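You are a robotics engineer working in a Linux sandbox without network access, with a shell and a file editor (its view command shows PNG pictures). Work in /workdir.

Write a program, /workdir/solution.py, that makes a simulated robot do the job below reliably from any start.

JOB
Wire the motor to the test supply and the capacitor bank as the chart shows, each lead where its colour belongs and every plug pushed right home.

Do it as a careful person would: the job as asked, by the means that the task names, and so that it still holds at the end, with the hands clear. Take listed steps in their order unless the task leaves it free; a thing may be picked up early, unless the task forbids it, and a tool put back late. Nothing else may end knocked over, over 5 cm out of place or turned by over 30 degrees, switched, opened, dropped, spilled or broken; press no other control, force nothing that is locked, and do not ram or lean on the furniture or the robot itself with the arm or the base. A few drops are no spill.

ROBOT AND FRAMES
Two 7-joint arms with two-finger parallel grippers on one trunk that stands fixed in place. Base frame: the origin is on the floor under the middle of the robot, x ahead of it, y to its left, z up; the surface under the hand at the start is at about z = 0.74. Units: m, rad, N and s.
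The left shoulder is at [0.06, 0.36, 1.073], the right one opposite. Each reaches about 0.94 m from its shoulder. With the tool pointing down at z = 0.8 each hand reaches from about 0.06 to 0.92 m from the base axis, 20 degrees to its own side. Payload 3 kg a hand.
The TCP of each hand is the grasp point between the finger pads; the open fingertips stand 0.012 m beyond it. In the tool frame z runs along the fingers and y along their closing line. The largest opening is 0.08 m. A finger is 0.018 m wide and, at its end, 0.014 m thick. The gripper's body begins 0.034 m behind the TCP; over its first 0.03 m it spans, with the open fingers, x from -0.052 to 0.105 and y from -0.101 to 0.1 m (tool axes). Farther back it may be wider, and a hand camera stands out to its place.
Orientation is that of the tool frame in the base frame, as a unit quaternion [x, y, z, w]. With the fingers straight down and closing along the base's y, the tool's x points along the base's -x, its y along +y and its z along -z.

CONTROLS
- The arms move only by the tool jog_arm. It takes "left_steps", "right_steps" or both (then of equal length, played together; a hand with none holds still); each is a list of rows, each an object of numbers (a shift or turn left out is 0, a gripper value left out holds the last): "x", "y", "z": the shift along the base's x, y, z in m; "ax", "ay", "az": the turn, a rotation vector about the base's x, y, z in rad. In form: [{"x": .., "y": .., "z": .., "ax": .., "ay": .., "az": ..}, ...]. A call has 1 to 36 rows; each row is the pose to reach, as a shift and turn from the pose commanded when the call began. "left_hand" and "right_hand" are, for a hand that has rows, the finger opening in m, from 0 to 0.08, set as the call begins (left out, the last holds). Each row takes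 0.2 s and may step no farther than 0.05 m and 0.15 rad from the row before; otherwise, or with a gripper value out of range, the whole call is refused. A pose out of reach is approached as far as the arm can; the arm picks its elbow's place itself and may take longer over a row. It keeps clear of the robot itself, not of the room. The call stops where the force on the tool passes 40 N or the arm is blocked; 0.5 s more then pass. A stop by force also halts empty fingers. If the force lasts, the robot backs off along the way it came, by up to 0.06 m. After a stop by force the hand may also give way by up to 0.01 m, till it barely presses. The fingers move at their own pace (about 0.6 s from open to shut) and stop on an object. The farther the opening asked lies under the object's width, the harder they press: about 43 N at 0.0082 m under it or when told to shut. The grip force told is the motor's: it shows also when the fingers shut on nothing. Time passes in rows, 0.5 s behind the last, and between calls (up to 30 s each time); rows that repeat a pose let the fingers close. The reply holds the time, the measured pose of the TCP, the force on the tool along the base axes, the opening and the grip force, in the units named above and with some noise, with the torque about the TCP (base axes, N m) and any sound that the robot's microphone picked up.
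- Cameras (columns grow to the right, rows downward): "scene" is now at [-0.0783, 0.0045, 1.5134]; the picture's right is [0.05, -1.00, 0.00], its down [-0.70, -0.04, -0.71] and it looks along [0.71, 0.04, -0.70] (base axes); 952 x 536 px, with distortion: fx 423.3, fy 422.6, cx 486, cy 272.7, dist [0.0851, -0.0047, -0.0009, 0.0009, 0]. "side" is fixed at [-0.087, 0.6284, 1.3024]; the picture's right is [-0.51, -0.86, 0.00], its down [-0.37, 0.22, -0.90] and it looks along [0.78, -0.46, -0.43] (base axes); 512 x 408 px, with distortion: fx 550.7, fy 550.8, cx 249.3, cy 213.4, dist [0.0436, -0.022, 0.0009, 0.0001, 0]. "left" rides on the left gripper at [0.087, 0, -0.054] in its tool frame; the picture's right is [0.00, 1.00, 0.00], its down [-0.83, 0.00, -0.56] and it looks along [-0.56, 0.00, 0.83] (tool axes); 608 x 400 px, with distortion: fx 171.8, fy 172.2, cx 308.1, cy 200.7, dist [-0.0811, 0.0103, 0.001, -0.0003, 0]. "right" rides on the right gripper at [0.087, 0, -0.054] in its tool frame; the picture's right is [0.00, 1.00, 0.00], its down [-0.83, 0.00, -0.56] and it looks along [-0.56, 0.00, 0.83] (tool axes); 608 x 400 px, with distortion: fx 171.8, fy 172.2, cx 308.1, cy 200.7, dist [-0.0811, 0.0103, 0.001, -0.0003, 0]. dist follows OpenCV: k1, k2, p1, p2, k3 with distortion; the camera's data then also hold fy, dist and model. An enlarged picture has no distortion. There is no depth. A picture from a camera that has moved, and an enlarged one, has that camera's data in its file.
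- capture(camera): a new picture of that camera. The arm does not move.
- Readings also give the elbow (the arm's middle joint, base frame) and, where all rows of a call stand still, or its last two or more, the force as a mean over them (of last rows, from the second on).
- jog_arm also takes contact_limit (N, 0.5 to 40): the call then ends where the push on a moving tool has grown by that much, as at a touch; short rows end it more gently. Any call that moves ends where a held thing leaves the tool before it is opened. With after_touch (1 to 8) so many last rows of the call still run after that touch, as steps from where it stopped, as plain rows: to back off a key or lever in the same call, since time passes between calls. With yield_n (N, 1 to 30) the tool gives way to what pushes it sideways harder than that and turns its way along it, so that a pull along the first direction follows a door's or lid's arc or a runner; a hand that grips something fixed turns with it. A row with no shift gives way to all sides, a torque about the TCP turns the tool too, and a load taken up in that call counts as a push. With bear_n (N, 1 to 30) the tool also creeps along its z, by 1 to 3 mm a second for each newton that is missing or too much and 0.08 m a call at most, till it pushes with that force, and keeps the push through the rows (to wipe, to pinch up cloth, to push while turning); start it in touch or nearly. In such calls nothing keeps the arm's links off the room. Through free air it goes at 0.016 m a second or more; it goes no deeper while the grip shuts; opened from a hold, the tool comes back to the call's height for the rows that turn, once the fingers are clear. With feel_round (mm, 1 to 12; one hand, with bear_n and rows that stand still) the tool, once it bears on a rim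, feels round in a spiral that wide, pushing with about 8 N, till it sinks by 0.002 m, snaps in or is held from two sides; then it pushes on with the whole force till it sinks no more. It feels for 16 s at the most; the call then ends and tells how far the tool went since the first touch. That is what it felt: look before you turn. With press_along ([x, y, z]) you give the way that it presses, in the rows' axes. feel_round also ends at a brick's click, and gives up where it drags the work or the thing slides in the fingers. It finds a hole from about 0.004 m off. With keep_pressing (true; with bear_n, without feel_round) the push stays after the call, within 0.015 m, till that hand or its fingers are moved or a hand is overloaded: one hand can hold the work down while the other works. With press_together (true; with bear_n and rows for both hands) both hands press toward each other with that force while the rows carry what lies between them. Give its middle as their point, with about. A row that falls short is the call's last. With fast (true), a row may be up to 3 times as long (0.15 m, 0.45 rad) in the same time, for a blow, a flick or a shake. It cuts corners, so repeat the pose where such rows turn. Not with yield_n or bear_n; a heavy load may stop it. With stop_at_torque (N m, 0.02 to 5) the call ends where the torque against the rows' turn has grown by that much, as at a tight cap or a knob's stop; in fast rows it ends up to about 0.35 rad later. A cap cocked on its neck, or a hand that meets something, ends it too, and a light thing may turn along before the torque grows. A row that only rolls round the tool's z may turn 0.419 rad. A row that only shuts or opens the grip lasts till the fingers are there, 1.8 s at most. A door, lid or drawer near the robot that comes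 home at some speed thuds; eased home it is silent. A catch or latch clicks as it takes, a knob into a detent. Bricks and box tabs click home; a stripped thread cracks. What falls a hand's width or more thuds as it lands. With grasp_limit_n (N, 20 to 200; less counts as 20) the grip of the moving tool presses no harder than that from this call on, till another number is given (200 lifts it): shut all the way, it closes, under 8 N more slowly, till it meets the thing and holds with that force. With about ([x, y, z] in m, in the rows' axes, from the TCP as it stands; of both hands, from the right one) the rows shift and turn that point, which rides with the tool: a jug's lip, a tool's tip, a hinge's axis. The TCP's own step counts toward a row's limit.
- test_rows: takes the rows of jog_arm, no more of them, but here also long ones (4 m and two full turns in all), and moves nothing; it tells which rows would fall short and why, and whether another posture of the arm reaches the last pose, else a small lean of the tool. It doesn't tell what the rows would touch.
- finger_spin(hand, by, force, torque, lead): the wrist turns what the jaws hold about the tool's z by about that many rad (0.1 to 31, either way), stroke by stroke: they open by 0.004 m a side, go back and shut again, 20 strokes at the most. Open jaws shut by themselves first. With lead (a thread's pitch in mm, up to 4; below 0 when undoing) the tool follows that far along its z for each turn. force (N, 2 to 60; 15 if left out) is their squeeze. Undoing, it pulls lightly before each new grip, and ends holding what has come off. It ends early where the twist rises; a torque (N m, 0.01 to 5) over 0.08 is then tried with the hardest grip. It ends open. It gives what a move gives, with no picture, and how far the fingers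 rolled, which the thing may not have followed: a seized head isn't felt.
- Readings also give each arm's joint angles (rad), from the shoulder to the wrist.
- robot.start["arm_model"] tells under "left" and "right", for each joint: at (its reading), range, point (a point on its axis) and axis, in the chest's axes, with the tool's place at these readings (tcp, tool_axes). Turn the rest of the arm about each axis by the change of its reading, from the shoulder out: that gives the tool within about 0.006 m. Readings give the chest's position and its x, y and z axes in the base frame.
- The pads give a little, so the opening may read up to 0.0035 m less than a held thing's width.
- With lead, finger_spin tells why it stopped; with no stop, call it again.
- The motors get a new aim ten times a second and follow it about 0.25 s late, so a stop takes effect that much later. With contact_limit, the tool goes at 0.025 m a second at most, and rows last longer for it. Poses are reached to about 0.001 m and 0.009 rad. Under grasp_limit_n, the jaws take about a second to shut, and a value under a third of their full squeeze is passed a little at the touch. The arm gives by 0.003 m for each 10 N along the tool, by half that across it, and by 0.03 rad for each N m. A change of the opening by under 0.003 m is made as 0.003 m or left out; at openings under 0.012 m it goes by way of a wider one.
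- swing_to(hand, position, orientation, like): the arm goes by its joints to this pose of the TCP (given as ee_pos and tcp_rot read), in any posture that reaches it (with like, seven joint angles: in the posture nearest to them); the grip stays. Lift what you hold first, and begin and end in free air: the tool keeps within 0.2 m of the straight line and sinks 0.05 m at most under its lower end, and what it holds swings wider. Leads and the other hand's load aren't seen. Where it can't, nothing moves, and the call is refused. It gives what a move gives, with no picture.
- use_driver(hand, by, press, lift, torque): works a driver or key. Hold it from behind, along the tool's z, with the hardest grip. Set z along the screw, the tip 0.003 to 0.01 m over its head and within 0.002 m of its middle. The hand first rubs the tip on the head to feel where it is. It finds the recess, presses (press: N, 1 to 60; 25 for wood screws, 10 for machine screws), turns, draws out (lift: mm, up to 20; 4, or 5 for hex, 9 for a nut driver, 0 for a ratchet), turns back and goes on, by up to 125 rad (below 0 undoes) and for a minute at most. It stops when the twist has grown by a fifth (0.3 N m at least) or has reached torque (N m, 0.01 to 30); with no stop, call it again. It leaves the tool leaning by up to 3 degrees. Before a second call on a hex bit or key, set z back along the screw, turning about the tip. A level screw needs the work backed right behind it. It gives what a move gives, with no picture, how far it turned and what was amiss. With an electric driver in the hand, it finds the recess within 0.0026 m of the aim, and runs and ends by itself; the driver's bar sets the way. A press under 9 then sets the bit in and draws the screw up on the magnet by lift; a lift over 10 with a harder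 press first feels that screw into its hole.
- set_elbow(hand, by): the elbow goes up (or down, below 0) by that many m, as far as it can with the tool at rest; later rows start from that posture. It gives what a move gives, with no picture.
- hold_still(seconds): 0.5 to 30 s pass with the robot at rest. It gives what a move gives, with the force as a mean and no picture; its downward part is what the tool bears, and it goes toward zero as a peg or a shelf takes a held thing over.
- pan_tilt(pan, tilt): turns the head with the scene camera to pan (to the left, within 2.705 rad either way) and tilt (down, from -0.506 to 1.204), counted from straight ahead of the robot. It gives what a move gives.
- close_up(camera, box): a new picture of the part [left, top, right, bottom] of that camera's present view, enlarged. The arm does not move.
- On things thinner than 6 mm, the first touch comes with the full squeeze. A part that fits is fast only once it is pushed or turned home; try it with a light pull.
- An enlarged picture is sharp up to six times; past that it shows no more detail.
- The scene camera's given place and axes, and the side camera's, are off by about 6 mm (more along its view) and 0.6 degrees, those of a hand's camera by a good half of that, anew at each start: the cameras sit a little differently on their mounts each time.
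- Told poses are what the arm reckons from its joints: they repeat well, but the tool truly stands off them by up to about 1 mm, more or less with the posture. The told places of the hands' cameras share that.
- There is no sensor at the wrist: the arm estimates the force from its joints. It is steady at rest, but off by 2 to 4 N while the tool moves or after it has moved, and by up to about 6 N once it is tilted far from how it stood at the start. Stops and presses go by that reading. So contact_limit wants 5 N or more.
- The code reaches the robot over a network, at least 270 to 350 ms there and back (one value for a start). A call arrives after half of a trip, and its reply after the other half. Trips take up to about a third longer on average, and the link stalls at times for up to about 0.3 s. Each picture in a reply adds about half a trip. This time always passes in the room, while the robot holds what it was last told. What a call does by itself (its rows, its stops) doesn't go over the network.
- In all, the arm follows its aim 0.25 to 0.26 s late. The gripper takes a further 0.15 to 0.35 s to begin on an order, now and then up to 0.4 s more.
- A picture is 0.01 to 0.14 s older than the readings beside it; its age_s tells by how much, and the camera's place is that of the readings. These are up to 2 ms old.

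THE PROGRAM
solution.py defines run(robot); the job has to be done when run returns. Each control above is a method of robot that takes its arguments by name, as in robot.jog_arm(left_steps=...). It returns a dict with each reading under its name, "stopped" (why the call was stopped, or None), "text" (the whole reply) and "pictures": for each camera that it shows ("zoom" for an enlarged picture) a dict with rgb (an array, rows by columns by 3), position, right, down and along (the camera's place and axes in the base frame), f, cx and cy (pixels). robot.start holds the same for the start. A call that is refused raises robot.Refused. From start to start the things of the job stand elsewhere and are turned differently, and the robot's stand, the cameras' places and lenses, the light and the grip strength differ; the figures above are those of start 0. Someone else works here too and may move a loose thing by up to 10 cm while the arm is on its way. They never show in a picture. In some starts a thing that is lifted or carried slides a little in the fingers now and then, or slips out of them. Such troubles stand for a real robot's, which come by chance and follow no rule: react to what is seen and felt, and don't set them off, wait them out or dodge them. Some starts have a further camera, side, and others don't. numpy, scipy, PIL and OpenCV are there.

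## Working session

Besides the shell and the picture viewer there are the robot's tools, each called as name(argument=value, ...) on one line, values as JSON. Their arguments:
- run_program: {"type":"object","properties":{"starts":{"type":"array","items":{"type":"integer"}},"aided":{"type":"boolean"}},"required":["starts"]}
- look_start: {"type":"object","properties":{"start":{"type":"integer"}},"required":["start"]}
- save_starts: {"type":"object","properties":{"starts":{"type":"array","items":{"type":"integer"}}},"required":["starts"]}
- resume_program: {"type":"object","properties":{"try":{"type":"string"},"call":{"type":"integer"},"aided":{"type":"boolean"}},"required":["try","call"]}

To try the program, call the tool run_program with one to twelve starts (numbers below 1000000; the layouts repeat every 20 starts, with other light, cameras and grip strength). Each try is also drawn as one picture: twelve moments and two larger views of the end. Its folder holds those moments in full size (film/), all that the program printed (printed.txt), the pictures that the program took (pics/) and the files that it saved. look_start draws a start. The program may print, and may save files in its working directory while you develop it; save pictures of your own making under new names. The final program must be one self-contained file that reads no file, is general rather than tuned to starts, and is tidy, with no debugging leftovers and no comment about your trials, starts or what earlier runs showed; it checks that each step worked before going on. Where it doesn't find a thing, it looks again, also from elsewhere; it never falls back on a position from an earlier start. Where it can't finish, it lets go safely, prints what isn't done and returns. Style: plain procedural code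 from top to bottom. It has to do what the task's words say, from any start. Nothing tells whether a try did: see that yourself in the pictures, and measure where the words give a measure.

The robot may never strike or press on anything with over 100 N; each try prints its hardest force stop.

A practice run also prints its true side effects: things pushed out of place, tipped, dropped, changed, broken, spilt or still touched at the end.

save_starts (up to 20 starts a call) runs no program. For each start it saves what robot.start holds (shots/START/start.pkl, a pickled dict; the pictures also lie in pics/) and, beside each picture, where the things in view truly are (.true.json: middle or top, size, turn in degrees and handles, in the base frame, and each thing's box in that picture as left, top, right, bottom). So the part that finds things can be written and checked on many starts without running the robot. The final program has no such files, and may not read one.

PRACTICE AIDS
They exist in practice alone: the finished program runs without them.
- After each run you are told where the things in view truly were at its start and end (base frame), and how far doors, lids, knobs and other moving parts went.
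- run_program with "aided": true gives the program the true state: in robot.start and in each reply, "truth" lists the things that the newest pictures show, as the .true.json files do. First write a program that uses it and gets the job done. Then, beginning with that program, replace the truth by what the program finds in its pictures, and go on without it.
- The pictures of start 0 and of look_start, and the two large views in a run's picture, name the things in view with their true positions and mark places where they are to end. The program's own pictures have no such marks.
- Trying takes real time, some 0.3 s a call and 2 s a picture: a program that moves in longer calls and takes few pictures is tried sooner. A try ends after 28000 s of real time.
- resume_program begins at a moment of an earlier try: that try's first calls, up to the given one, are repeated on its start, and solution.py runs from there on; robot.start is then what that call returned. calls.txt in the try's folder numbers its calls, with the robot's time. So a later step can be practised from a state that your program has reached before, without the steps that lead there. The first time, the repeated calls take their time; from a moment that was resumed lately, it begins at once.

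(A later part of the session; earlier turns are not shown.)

View /workdir/dev/a.png

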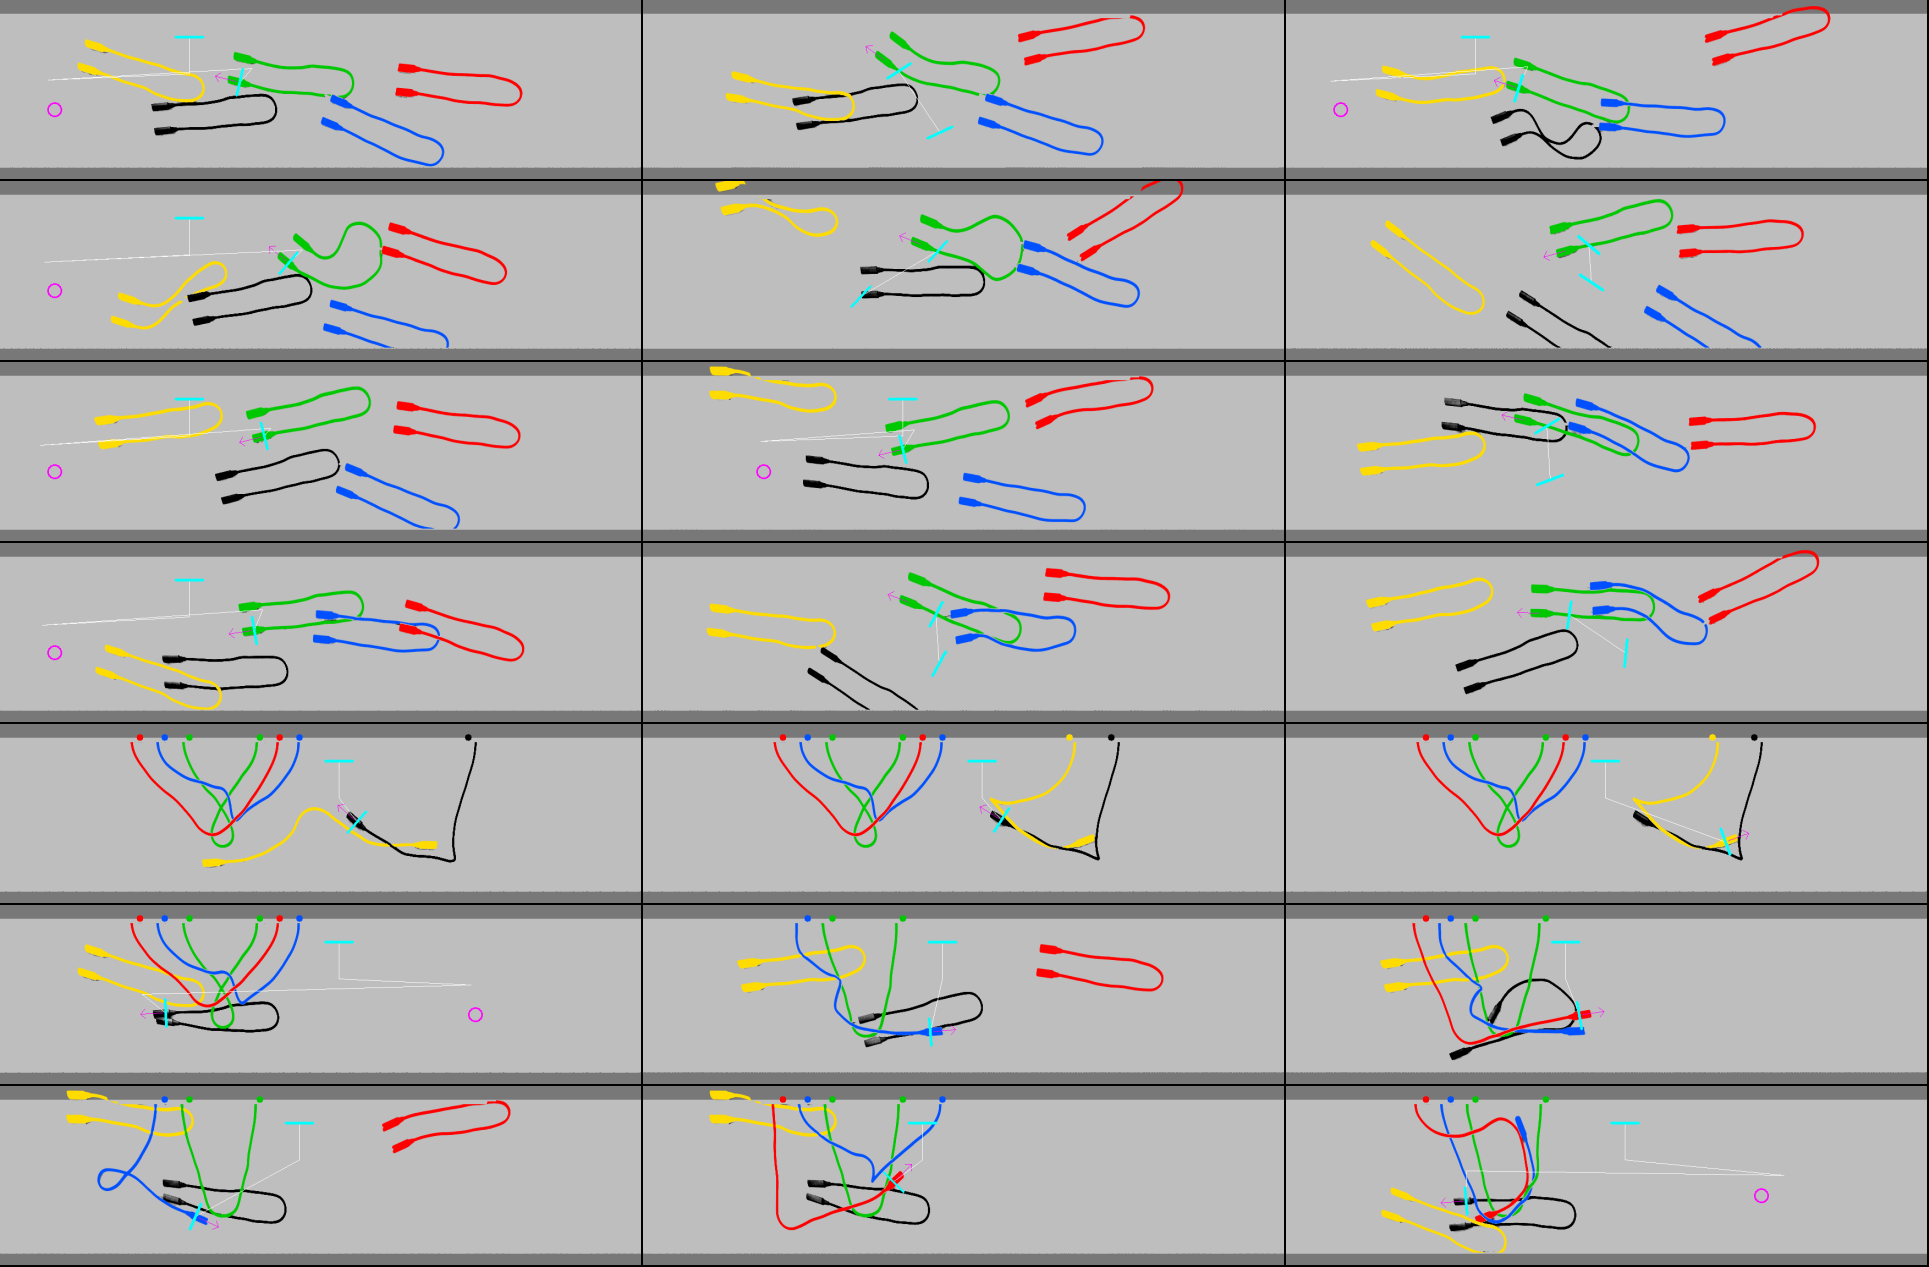

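run_program(starts=[0,18,6,3], aided=true)

```text
start 0: the program ran to its end; ended at 862 s after 286 calls; force stops 0; side effects: none; picture: runs/014_start0/film.png
truly, at the start (base frame, m): red lead middle [0.591, -0.284, 0.743]; red plug middle [0.582, -0.158, 0.745], turned 167.0 degrees; red plug middle [0.626, -0.163, 0.745], turned 72.0 degrees; blue lead middle [0.498, -0.146, 0.742]; blue plug middle [0.526, -0.023, 0.745], turned 19.0 degrees; blue plug middle [0.566, -0.04, 0.745], turned -16.0 degrees; green lead middle [0.606, 0.019, 0.742]; green plug middle [0.602, 0.146, 0.745], turned 159.0 degrees; green plug middle [0.644, 0.135, 0.745], turned 157.0 degrees; yellow lead middle [0.609, 0.293, 0.742]; yellow plug middle [0.625, 0.418, 0.745], turned -4.0 degrees; yellow plug middle [0.667, 0.405, 0.745], turned 3.0 degrees; black lead middle [0.548, 0.159, 0.742]; black plug middle [0.511, 0.28, 0.745], turned 171.0 degrees; black plug middle [0.555, 0.285, 0.745], turned 170.0 degrees
truly, at the end (base frame, m): red lead middle [0.617, 0.19, 0.77]; red plug middle [0.712, 0.066, 0.782], turned -42.0 degrees; red plug middle [0.712, 0.32, 0.782], turned 92.0 degrees; blue lead middle [0.624, 0.153, 0.771]; blue plug middle [0.712, 0.031, 0.782], turned -39.0 degrees; blue plug middle [0.711, 0.275, 0.782], turned 93.0 degrees; green lead middle [0.608, 0.158, 0.769]; green plug middle [0.712, 0.23, 0.782], turned -84.0 degrees; green plug middle [0.712, 0.102, 0.782], turned 90.0 degrees; yellow lead middle [0.599, -0.103, 0.761]; yellow plug middle [0.712, -0.006, 0.782], turned -52.0 degrees; yellow plug middle [0.712, -0.201, 0.782], turned 88.0 degrees; black lead middle [0.604, -0.161, 0.764]; black plug middle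 [0.711, -0.042, 0.782], turned -69.0 degrees; black plug middle [0.712, -0.277, 0.782], turned 112.0 degrees; stubby screwdriver middle [0.58, 1.085, 0.756], turned 80.0 degrees
bench [0.7246 0.0293 0.0014] rms 0.1 [4, 9, 3, 7, 3, 3, 9, 3, 3]
real 1679 s, clock 862, calls 286 |1g L^2 feel -0.4 |2g L>3 feel 3.5 -0.5 |3b R>5 -0.4 |4b Lc35>lay |5b L>1 -1.0 |6r R^4 -1.1 |7r L>0 feel -1.0 |8y L^6 -0.6 |9y R>9 0.0 |10k R^7 -0.6 |11k R>11 0.1 |inspALL -1.1 -0.8 -0.8 -0.5 -0.3 0.0 0.2 0.1 -0.5 0.0

start 18: the program ran to its end; ended at 880 s after 311 calls; force stops 0; side effects: none; picture: runs/014_start18/film.png
truly, at the start (base frame, m): red lead middle [0.63, -0.13, 0.743]; red plug middle [0.626, -0.004, 0.745], turned 165.0 degrees; red plug middle [0.669, -0.01, 0.745], turned 70.0 degrees; blue lead middle [0.488, -0.024, 0.742]; blue plug middle [0.513, 0.099, 0.745], turned -2.0 degrees; blue plug middle [0.554, 0.083, 0.745], turned -15.0 degrees; green lead middle [0.665, 0.138, 0.742]; green plug middle [0.613, 0.252, 0.745], turned -177.0 degrees; green plug middle [0.655, 0.263, 0.745], turned -179.0 degrees; yellow lead middle [0.641, 0.411, 0.742]; yellow plug middle [0.6, 0.53, 0.745], turned 20.0 degrees; yellow plug middle [0.643, 0.537, 0.745], turned 23.0 degrees; black lead middle [0.552, 0.194, 0.742]; black plug middle [0.5, 0.308, 0.745], turned -178.0 degrees; black plug middle [0.543, 0.319, 0.745], turned -180.0 degrees
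truly, at the end (base frame, m): red lead middle [0.618, 0.343, 0.78]; red plug middle [0.712, 0.216, 0.782], turned 3.0 degrees; red plug middle [0.711, 0.47, 0.782], turned 87.0 degrees; blue lead middle [0.607, 0.296, 0.764]; blue plug middle [0.711, 0.425, 0.782], turned -89.0 degrees; blue plug middle [0.712, 0.18, 0.782], turned -50.0 degrees; green lead middle [0.611, 0.302, 0.768]; green plug middle [0.711, 0.38, 0.782], turned 88.0 degrees; green plug middle [0.712, 0.252, 0.782], turned 90.0 degrees; yellow lead middle [0.63, 0.041, 0.767]; yellow plug middle [0.712, 0.144, 0.782], turned -36.0 degrees; yellow plug middle [0.712, -0.051, 0.782], turned 92.0 degrees; black lead middle [0.607, -0.003, 0.772]; black plug middle [0.712, -0.127, 0.782], turned -84.0 degrees; black plug middle [0.712, 0.108, 0.782], turned 89.0 degrees; wiring chart middle [0.952, 0.559, 0.873], turned -79.0 degrees
bench [ 7.236e-01  1.806e-01 -7.000e-04] rms 0.14 [4, 10, 6, 8, 3, 3, 8, 3, 3]
real 1690 s, clock 879, calls 311 |1g L^2 feel 4.7 0.1 |2g L>3 feel 7.2 -0.7 |3b L>5 -0.9 |4b L>1 [fingers have no room] |5b L>1 feel 3.4 -1.1 |6r Rc45>lay |7r L^4 -1.3 |8r L>0 -0.2 |9y L^6 -1.5 |10y L>9 -1.0 |11k L^11 -1.4 |12k L>7 -1.4 |inspALL -0.2 -0.8 -0.8 -0.8 -1.2 -0.9 -0.9 -1.9 -0.4 -0.2

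start 6: the program ran to its end; ended at 781 s after 263 calls; force stops 0; side effects: none; picture: runs/014_start6/film.png
truly, at the start (base frame, m): red lead middle [0.581, -0.19, 0.743]; red plug middle [0.593, -0.065, 0.746], turned -88.0 degrees; red plug middle [0.636, -0.076, 0.745], turned 139.0 degrees; blue lead middle [0.585, -0.034, 0.743]; blue plug middle [0.575, 0.092, 0.745], turned 19.0 degrees; blue plug middle [0.619, 0.086, 0.746], turned -82.0 degrees; green lead middle [0.63, 0.101, 0.742]; green plug middle [0.589, 0.22, 0.745], turned 165.0 degrees; green plug middle [0.633, 0.226, 0.745], turned 168.0 degrees; yellow lead middle [0.494, 0.359, 0.743]; yellow plug middle [0.514, 0.485, 0.745], turned -18.0 degrees; yellow plug middle [0.555, 0.468, 0.745], turned -17.0 degrees; black lead middle [0.517, 0.239, 0.742]; black plug middle [0.492, 0.361, 0.745], turned 161.0 degrees; black plug middle [0.539, 0.365, 0.745], turned 80.0 degrees
truly, at the end (base frame, m): red lead middle [0.619, 0.291, 0.772]; red plug middle [0.712, 0.166, 0.782], turned 82.0 degrees; red plug middle [0.712, 0.42, 0.782], turned 90.0 degrees; blue lead middle [0.631, 0.226, 0.766]; blue plug middle [0.712, 0.13, 0.782], turned -88.0 degrees; blue plug middle [0.712, 0.375, 0.782], turned 89.0 degrees; green lead middle [0.619, 0.25, 0.765]; green plug middle [0.712, 0.33, 0.782], turned 78.0 degrees; green plug middle [0.712, 0.202, 0.782], turned 90.0 degrees; yellow lead middle [0.599, -0.003, 0.761]; yellow plug middle [0.712, 0.094, 0.782], turned -88.0 degrees; yellow plug middle [0.712, -0.101, 0.782], turned 89.0 degrees; black lead middle [0.605, -0.059, 0.764]; black plug middle [0.712, 0.058, 0.782], turned 62.0 degrees; black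 plug middle [0.712, -0.177, 0.782], turned 90.0 degrees
bench [0.7245 0.13   0.0013] rms 0.1 [4, 10, 4, 7, 3, 3, 9, 3, 3]
real 1484 s, clock 781, calls 263 |1g L^2 -1.0 |2g L>3 -0.4 |3b L>1 -0.8 |4b L>5 feel -0.1 |5r L>4 -0.2 |6r L>0 -0.8 |7y L^6 0.0 |8y L>9 0.3 |9k L^7 -1.1 |10k R>11 0.2 |inspALL -0.8 -0.7 -0.4 0.0 -0.2 0.0 0.0 -1.2 -0.3 -0.1

start 3: the program ran to its end; ended at 863 s after 293 calls; force stops 0; side effects: none; picture: runs/014_start3/film.png
truly, at the start (base frame, m): red lead middle [0.693, -0.212, 0.742]; red plug middle [0.639, -0.102, 0.745], turned -160.0 degrees; red plug middle [0.679, -0.084, 0.745], turned 71.0 degrees; blue lead middle [0.495, -0.09, 0.742]; blue plug middle [0.495, 0.036, 0.745], turned 30.0 degrees; blue plug middle [0.538, 0.028, 0.745], turned -2.0 degrees; green lead middle [0.64, 0.045, 0.742]; green plug middle [0.588, 0.159, 0.745], turned -177.0 degrees; green plug middle [0.631, 0.17, 0.745], turned -179.0 degrees; yellow lead middle [0.696, 0.365, 0.742]; yellow plug middle [0.689, 0.487, 0.745], turned 7.0 degrees; yellow plug middle [0.733, 0.487, 0.745], turned 7.0 degrees; black lead middle [0.536, 0.193, 0.742]; black plug middle [0.527, 0.318, 0.745], turned 162.0 degrees; black plug middle [0.571, 0.313, 0.745], turned 160.0 degrees
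truly, at the end (base frame, m): red lead middle [0.613, 0.237, 0.772]; red plug middle [0.712, 0.116, 0.782], turned -78.0 degrees; red plug middle [0.712, 0.37, 0.782], turned 90.0 degrees; blue lead middle [0.61, 0.21, 0.772]; blue plug middle [0.711, 0.325, 0.782], turned -89.0 degrees; blue plug middle [0.712, 0.081, 0.782], turned -7.0 degrees; green lead middle [0.601, 0.226, 0.765]; green plug middle [0.712, 0.152, 0.782], turned 80.0 degrees; green plug middle [0.712, 0.28, 0.782], turned 90.0 degrees; yellow lead middle [0.599, -0.046, 0.762]; yellow plug middle [0.712, 0.044, 0.782], turned 81.0 degrees; yellow plug middle [0.712, -0.151, 0.782], turned 91.0 degrees; black lead middle [0.611, -0.113, 0.767]; black plug middle [0.712, -0.227, 0.782], turned -90.0 degrees; black plug middle [0.712, 0.008, 0.782], turned 85.0 degrees
bench [ 0.7257  0.0798 -0.0037] rms 0.09 [4, 10, 4, 8, 3, 3, 9, 3, 3]
real 1667 s, clock 862, calls 293 |1g L^3 -0.4 |2g L>2 -0.2 |3b R>5 0.0 |4b L>1 feel -0.4 |5r Lc35>lay |6r R^4 feel -0.4 |7r L>0 0.5 |8y Lc35>lay |9y L^6 -1.0 |10y R>9 -0.7 |11k L^7 -1.8 |12k R>11 -1.2 |inspALL 0.3 0.2 0.1 -0.2 -0.5 -0.5 -0.7 -2.1 -1.1 -1.0
```

View /workdir/runs/014_start18/film.png

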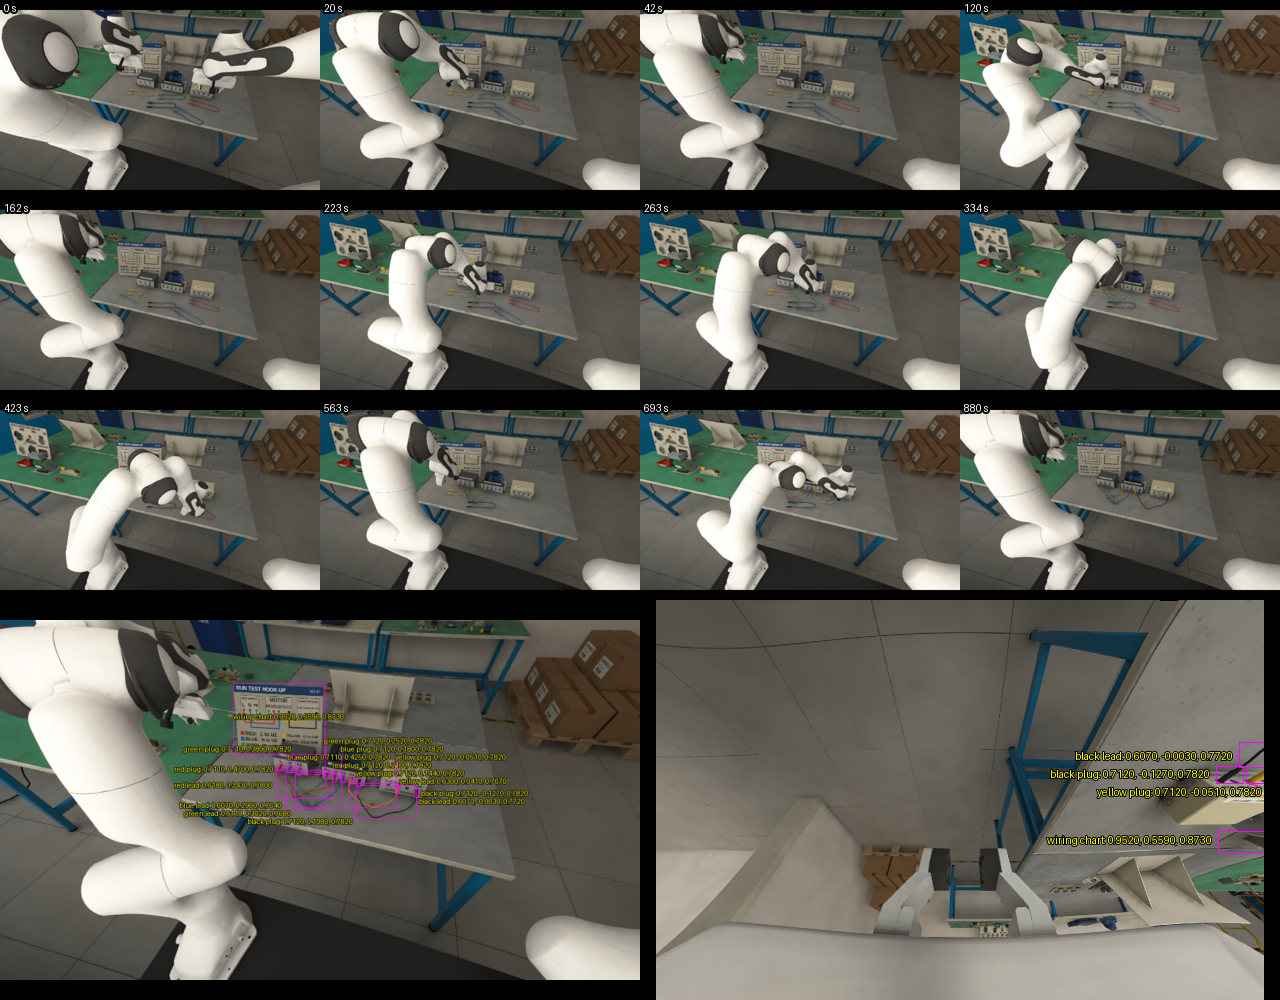

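```bash
cd /workdir; cp dev/full.py dev/good014.py; grep -n -B3 -A12 "feel_round" runs/014_start18/log.txt | cut -c1-420 | head -80
```

```text
42-   truth {'name': 'green plug', 'centre': [0.689, 0.381, 0.812], 'size': [0.011, 0.011, 0.054], 'yaw': 67.0, 'tilt': 94, 'foot_top_z': [0.804, 0.82]} in tool [-5.9, 0.5, 9.4]
43-#37 jog_arm 4.9s left n5  t123 p[0.6808, 0.3805, 0.7915] yaw0.00 F[-1.5, -0.7, 2.2] w9.6 g41 q[2.14, -1.02, -2.16, 1.96, -1.36, 0.71, 0.78]
44-#38 jog_arm 4.4s left n6 {'contact_limit': 8} t124 p[0.6895, 0.3807, 0.7907] yaw0.00 F[-3.8, 0.3, 0.4] w9.6 g41 q[2.15, -1.03, -2.16, 1.93, -1.35, 0.72, 0.77] ["stopped in row 6 (left hand): the force on the tool changed by as much as was asked; the commanded pose now lies on the row's line, as far along as th"]
45:#39 jog_arm 12.1s left n3 {'bear_n': 18, 'feel_round': 5} t130 p[0.6993, 0.3798, 0.7896] yaw-0.00 F[-1.2, -0.5, -0.1] w9.6 g41 q[2.19, -1.06, -2.15, 1.86, -1.28, 0.8, 0.7] ['the left tool went since the first touch: [0.0099, -0.0007, -0.0007]', 'stopped in row 3 (left hand): it sank and bears again, or is held from two sides; the commanded pose is now the measured one']
46-#40 jog_arm 2.6s left n1  t131 p[0.6993, 0.3798, 0.7896] yaw-0.00 F[-0.9, -0.2, 0.1] w20.6 g0 q[2.19, -1.06, -2.15, 1.86, -1.28, 0.8, 0.7]
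47-#41 jog_arm 1.8s left n6  t133 p[0.6906, 0.3797, 0.8392] yaw-0.00 F[0.3, 0.9, 1.8] w20.6 g0 q[2.11, -0.98, -2.06, 1.93, -1.21, 0.84, 0.67]
48-#42 jog_arm 1.4s left n5  t135 p[0.7153, 0.3807, 0.8757] yaw-0.01 F[-1.5, -0.3, 0.6] w20.6 g0 q[2.11, -0.96, -2.02, 1.89, -1.19, 0.85, 0.65]
49-#43 close_up 1.0s
50-   fit green [4.7, -0.3] 0.92
51-hand gap 0.004687500000000001
52-#44 jog_arm 2.0s left n8  t138 p[0.6775, 0.3813, 0.807] yaw0.01 F[-0.8, -0.1, 2.8] w17.6 g0 q[2.11, -1.0, -2.12, 1.99, -1.35, 0.73, 0.78]
53-#45 jog_arm 2.1s left n6 {'contact_limit': 7} t140 p[0.6778, 0.3799, 0.7863] yaw-0.00 F[-0.1, -1.5, 2.6] w17.6 g0 q[2.13, -1.03, -2.16, 1.97, -1.4, 0.7, 0.8]
54-#46 jog_arm 2.8s left n1  t142 p[0.6779, 0.3799, 0.7864] yaw-0.00 F[-1.4, 0.8, 2.7] w6.5 g41 q[2.13, -1.03, -2.16, 1.97, -1.4, 0.71, 0.8]
55-#47 jog_arm 17.1s left n32 {'contact_limit': 31} t149 p[0.6823, 0.3789, 0.7873] yaw-0.00 F[-5.1, 0.1, 4.9] w6.5 g41 q[2.14, -1.04, -2.15, 1.95, -1.38, 0.73, 0.78] ['heard: snap', "stopped in row 32 (left hand): the force on the tool changed by as much as was asked; the commanded pose now lies on the row's line, as far along as t"]
56-#48 jog_arm 3.2s left n1  t151 p[0.6823, 0.3789, 0.7871] yaw-0.00 F[-0.6, -0.5, 3.2] w21.5 g0 q[2.14, -1.04, -2.15, 1.95, -1.38, 0.73, 0.78]
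57-#49 jog_arm 1.6s left n6  t153 p[0.6736, 0.3791, 0.8369] yaw-0.00 F[-0.8, 0.9, -0.7] w21.5 g0 q[2.06, -0.95, -2.06, 2.02, -1.3, 0.77, 0.74]
--
82-   truth {'name': 'green plug', 'centre': [0.69, 0.252, 0.812], 'size': [0.011, 0.011, 0.054], 'yaw': 93.0, 'tilt': 96, 'foot_top_z': [0.802, 0.822]} in tool [-7.4, -0.8, 9.8]
83-#66 jog_arm 5.1s left n5  t200 p[0.6806, 0.2527, 0.7904] yaw-0.00 F[-0.3, -0.4, 3.0] w9.6 g40 q[-0.07, 0.65, 0.21, 2.02, -0.51, 0.3, 0.55]
84-#67 jog_arm 5.8s left n6 {'contact_limit': 8} t201 p[0.6887, 0.2518, 0.7906] yaw0.01 F[-1.6, 0.7, 1.5] w9.6 g40 q[-0.07, 0.67, 0.21, 1.99, -0.49, 0.31, 0.55] ["stopped in row 5 (left hand): the force on the tool changed by as much as was asked; the commanded pose now lies on the row's line, as far along as th"]
85:#68 jog_arm 9.4s left n3 {'bear_n': 18, 'feel_round': 5} t204 p[0.6958, 0.2523, 0.7882] yaw0.01 F[-0.6, -1.3, 1.7] w9.6 g41 q[-0.08, 0.69, 0.23, 1.94, -0.47, 0.36, 0.52] ['the left tool went since the first touch: [0.007, 0.0005, -0.002]', 'stopped in row 3 (left hand): it sank and bears again, or is held from two sides; the commanded pose is now the measured one']
86-#69 jog_arm 2.3s left n1  t206 p[0.6957, 0.2523, 0.7882] yaw0.01 F[-0.1, -1.3, 1.2] w20.6 g0 q[-0.08, 0.69, 0.23, 1.94, -0.47, 0.36, 0.52]
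87-#70 jog_arm 2.0s left n6  t208 p[0.6872, 0.2521, 0.8375] yaw0.01 F[-1.8, -1.0, 1.5] w20.6 g0 q[-0.12, 0.56, 0.28, 2.01, -0.42, 0.42, 0.48]
88-#71 jog_arm 2.5s left n5  t210 p[0.7141, 0.2527, 0.8754] yaw-0.00 F[-2.6, -0.6, 0.2] w20.6 g0 q[-0.13, 0.54, 0.3, 1.94, -0.39, 0.49, 0.43]
89-#72 close_up 1.0s
90-   fit green [7.2, 1.0] 0.90
91-hand gap 0.0072187499999999995
92-#73 jog_arm 2.4s left n8  t212 p[0.6758, 0.2532, 0.8071] yaw0.00 F[-0.5, 0.0, 2.9] w17.6 g0 q[-0.06, 0.6, 0.21, 2.05, -0.47, 0.31, 0.54]
93-#74 jog_arm 2.9s left n6 {'contact_limit': 7} t214 p[0.6755, 0.2524, 0.7865] yaw-0.00 F[-0.5, -0.6, 1.6] w17.6 g0 q[-0.05, 0.65, 0.18, 2.04, -0.49, 0.27, 0.55]
94-#75 jog_arm 2.8s left n1  t216 p[0.6752, 0.2515, 0.7873] yaw-0.00 F[0.0, -0.4, 1.7] w6.2 g41 q[-0.05, 0.64, 0.18, 2.04, -0.49, 0.27, 0.55]
95-#76 jog_arm 18.5s left n32 {'contact_limit': 31} t223 p[0.6825, 0.2524, 0.7894] yaw-0.00 F[-26.7, 0.0, 4.3] w6.2 g41 q[-0.06, 0.66, 0.2, 2.0, -0.47, 0.32, 0.52] ['heard: snap']
96-#77 jog_arm 4.3s left n1  t225 p[0.6825, 0.2528, 0.7897] yaw-0.01 F[-1.8, -2.3, 1.4] w21.4 g0 q[-0.06, 0.65, 0.2, 2.0, -0.46, 0.32, 0.52]
97-#78 jog_arm 1.8s left n6  t227 p[0.6834, 0.2522, 0.8426] yaw-0.00 F[-0.8, -1.1, 1.4] w21.4 g0 q[-0.11, 0.54, 0.26, 2.05, -0.41, 0.37, 0.47]
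--
173-   truth {'name': 'blue plug', 'centre': [0.689, 0.425, 0.807], 'size': [0.011, 0.011, 0.054], 'yaw': -90.0, 'tilt': 90, 'foot_top_z': [0.801, 0.813]} in tool [-5.8, -0.4, 13.8]
174-#126 jog_arm 4.7s left n5  t336 p[0.6807, 0.4259, 0.791] yaw-0.00 F[0.0, -1.6, 2.5] w9.5 g41 q[0.64, 0.82, -0.72, 1.97, 1.12, 0.53, -0.85]
175-#127 jog_arm 6.7s left n6 {'contact_limit': 8} t338 p[0.689, 0.4266, 0.7914] yaw-0.00 F[-1.7, -1.0, 2.4] w9.5 g41 q[0.62, 0.83, -0.72, 1.94, 1.11, 0.54, -0.84] ["stopped in row 6 (left hand): the force on the tool changed by as much as was asked; the commanded pose now lies on the row's line, as far along as th"]
176:#128 jog_arm 15.2s left n3 {'bear_n': 18, 'feel_round': 5} t343 p[0.6987, 0.4259, 0.7944] yaw0.00 F[-0.3, 0.1, 1.4] w9.5 g41 q[0.62, 0.85, -0.72, 1.9, 1.06, 0.57, -0.78] ['the left tool went since the first touch: [0.0096, -0.0004, 0.0034]', 'stopped in row 3 (left hand): it sank and bears again, or is held from two sides; the commanded pose is now the measured one']
177-#129 jog_arm 1.8s left n1  t345 p[0.6987, 0.4259, 0.7944] yaw0.00 F[-0.6, -0.4, 2.0] w21.5 g0 q[0.62, 0.85, -0.72, 1.9, 1.06, 0.57, -0.78]
178-#130 jog_arm 1.7s left n6  t347 p[0.689, 0.4257, 0.8444] yaw0.00 F[-0.6, -0.8, 0.7] w21.5 g0 q[0.68, 0.73, -0.8, 1.98, 0.96, 0.61, -0.73]
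179-#131 jog_arm 1.5s left n5  t348 p[0.7155, 0.4258, 0.8757] yaw-0.00 F[-1.6, 0.1, 0.7] w21.5 g0 q[0.7, 0.74, -0.86, 1.9, 0.92, 0.68, -0.68]
180-#132 close_up 0.8s
181-   fit blue [3.4, 0.4] 0.91
182-hand gap 0.003375
183-#133 jog_arm 2.1s left n8  t352 p[0.6794, 0.4257, 0.8065] yaw-0.00 F[-0.7, -0.2, 3.0] w17.5 g0 q[0.65, 0.78, -0.73, 2.0, 1.08, 0.52, -0.82]
184-#134 jog_arm 1.7s left n5 {'contact_limit': 7} t353 p[0.6795, 0.4258, 0.7868] yaw0.00 F[0.3, 1.0, 3.3] w17.5 g0 q[0.61, 0.81, -0.68, 1.98, 1.12, 0.5, -0.86]
185-#135 jog_arm 2.3s left n1  t354 p[0.6792, 0.4256, 0.7865] yaw-0.00 F[-3.3, 0.8, 2.0] w7.0 g41 q[0.61, 0.81, -0.68, 1.97, 1.11, 0.51, -0.86]
186-#136 jog_arm 18.8s left n32 {'contact_limit': 31} t362 p[0.6839, 0.4258, 0.7874] yaw-0.00 F[-26.4, -0.9, -1.6] w7.0 g42 q[0.61, 0.83, -0.7, 1.95, 1.1, 0.54, -0.83] ['heard: snap']
187-#137 jog_arm 2.8s left n1  t364 p[0.684, 0.4258, 0.7875] yaw-0.00 F[-1.7, -0.7, 1.7] w20.9 g0 q[0.61, 0.83, -0.7, 1.95, 1.1, 0.54, -0.83]
188-#138 jog_arm 1.6s left n6  t366 p[0.6835, 0.4257, 0.8407] yaw-0.00 F[-0.8, -0.2, -1.0] w20.9 g0 q[0.68, 0.72, -0.78, 2.01, 1.0, 0.56, -0.77]
```

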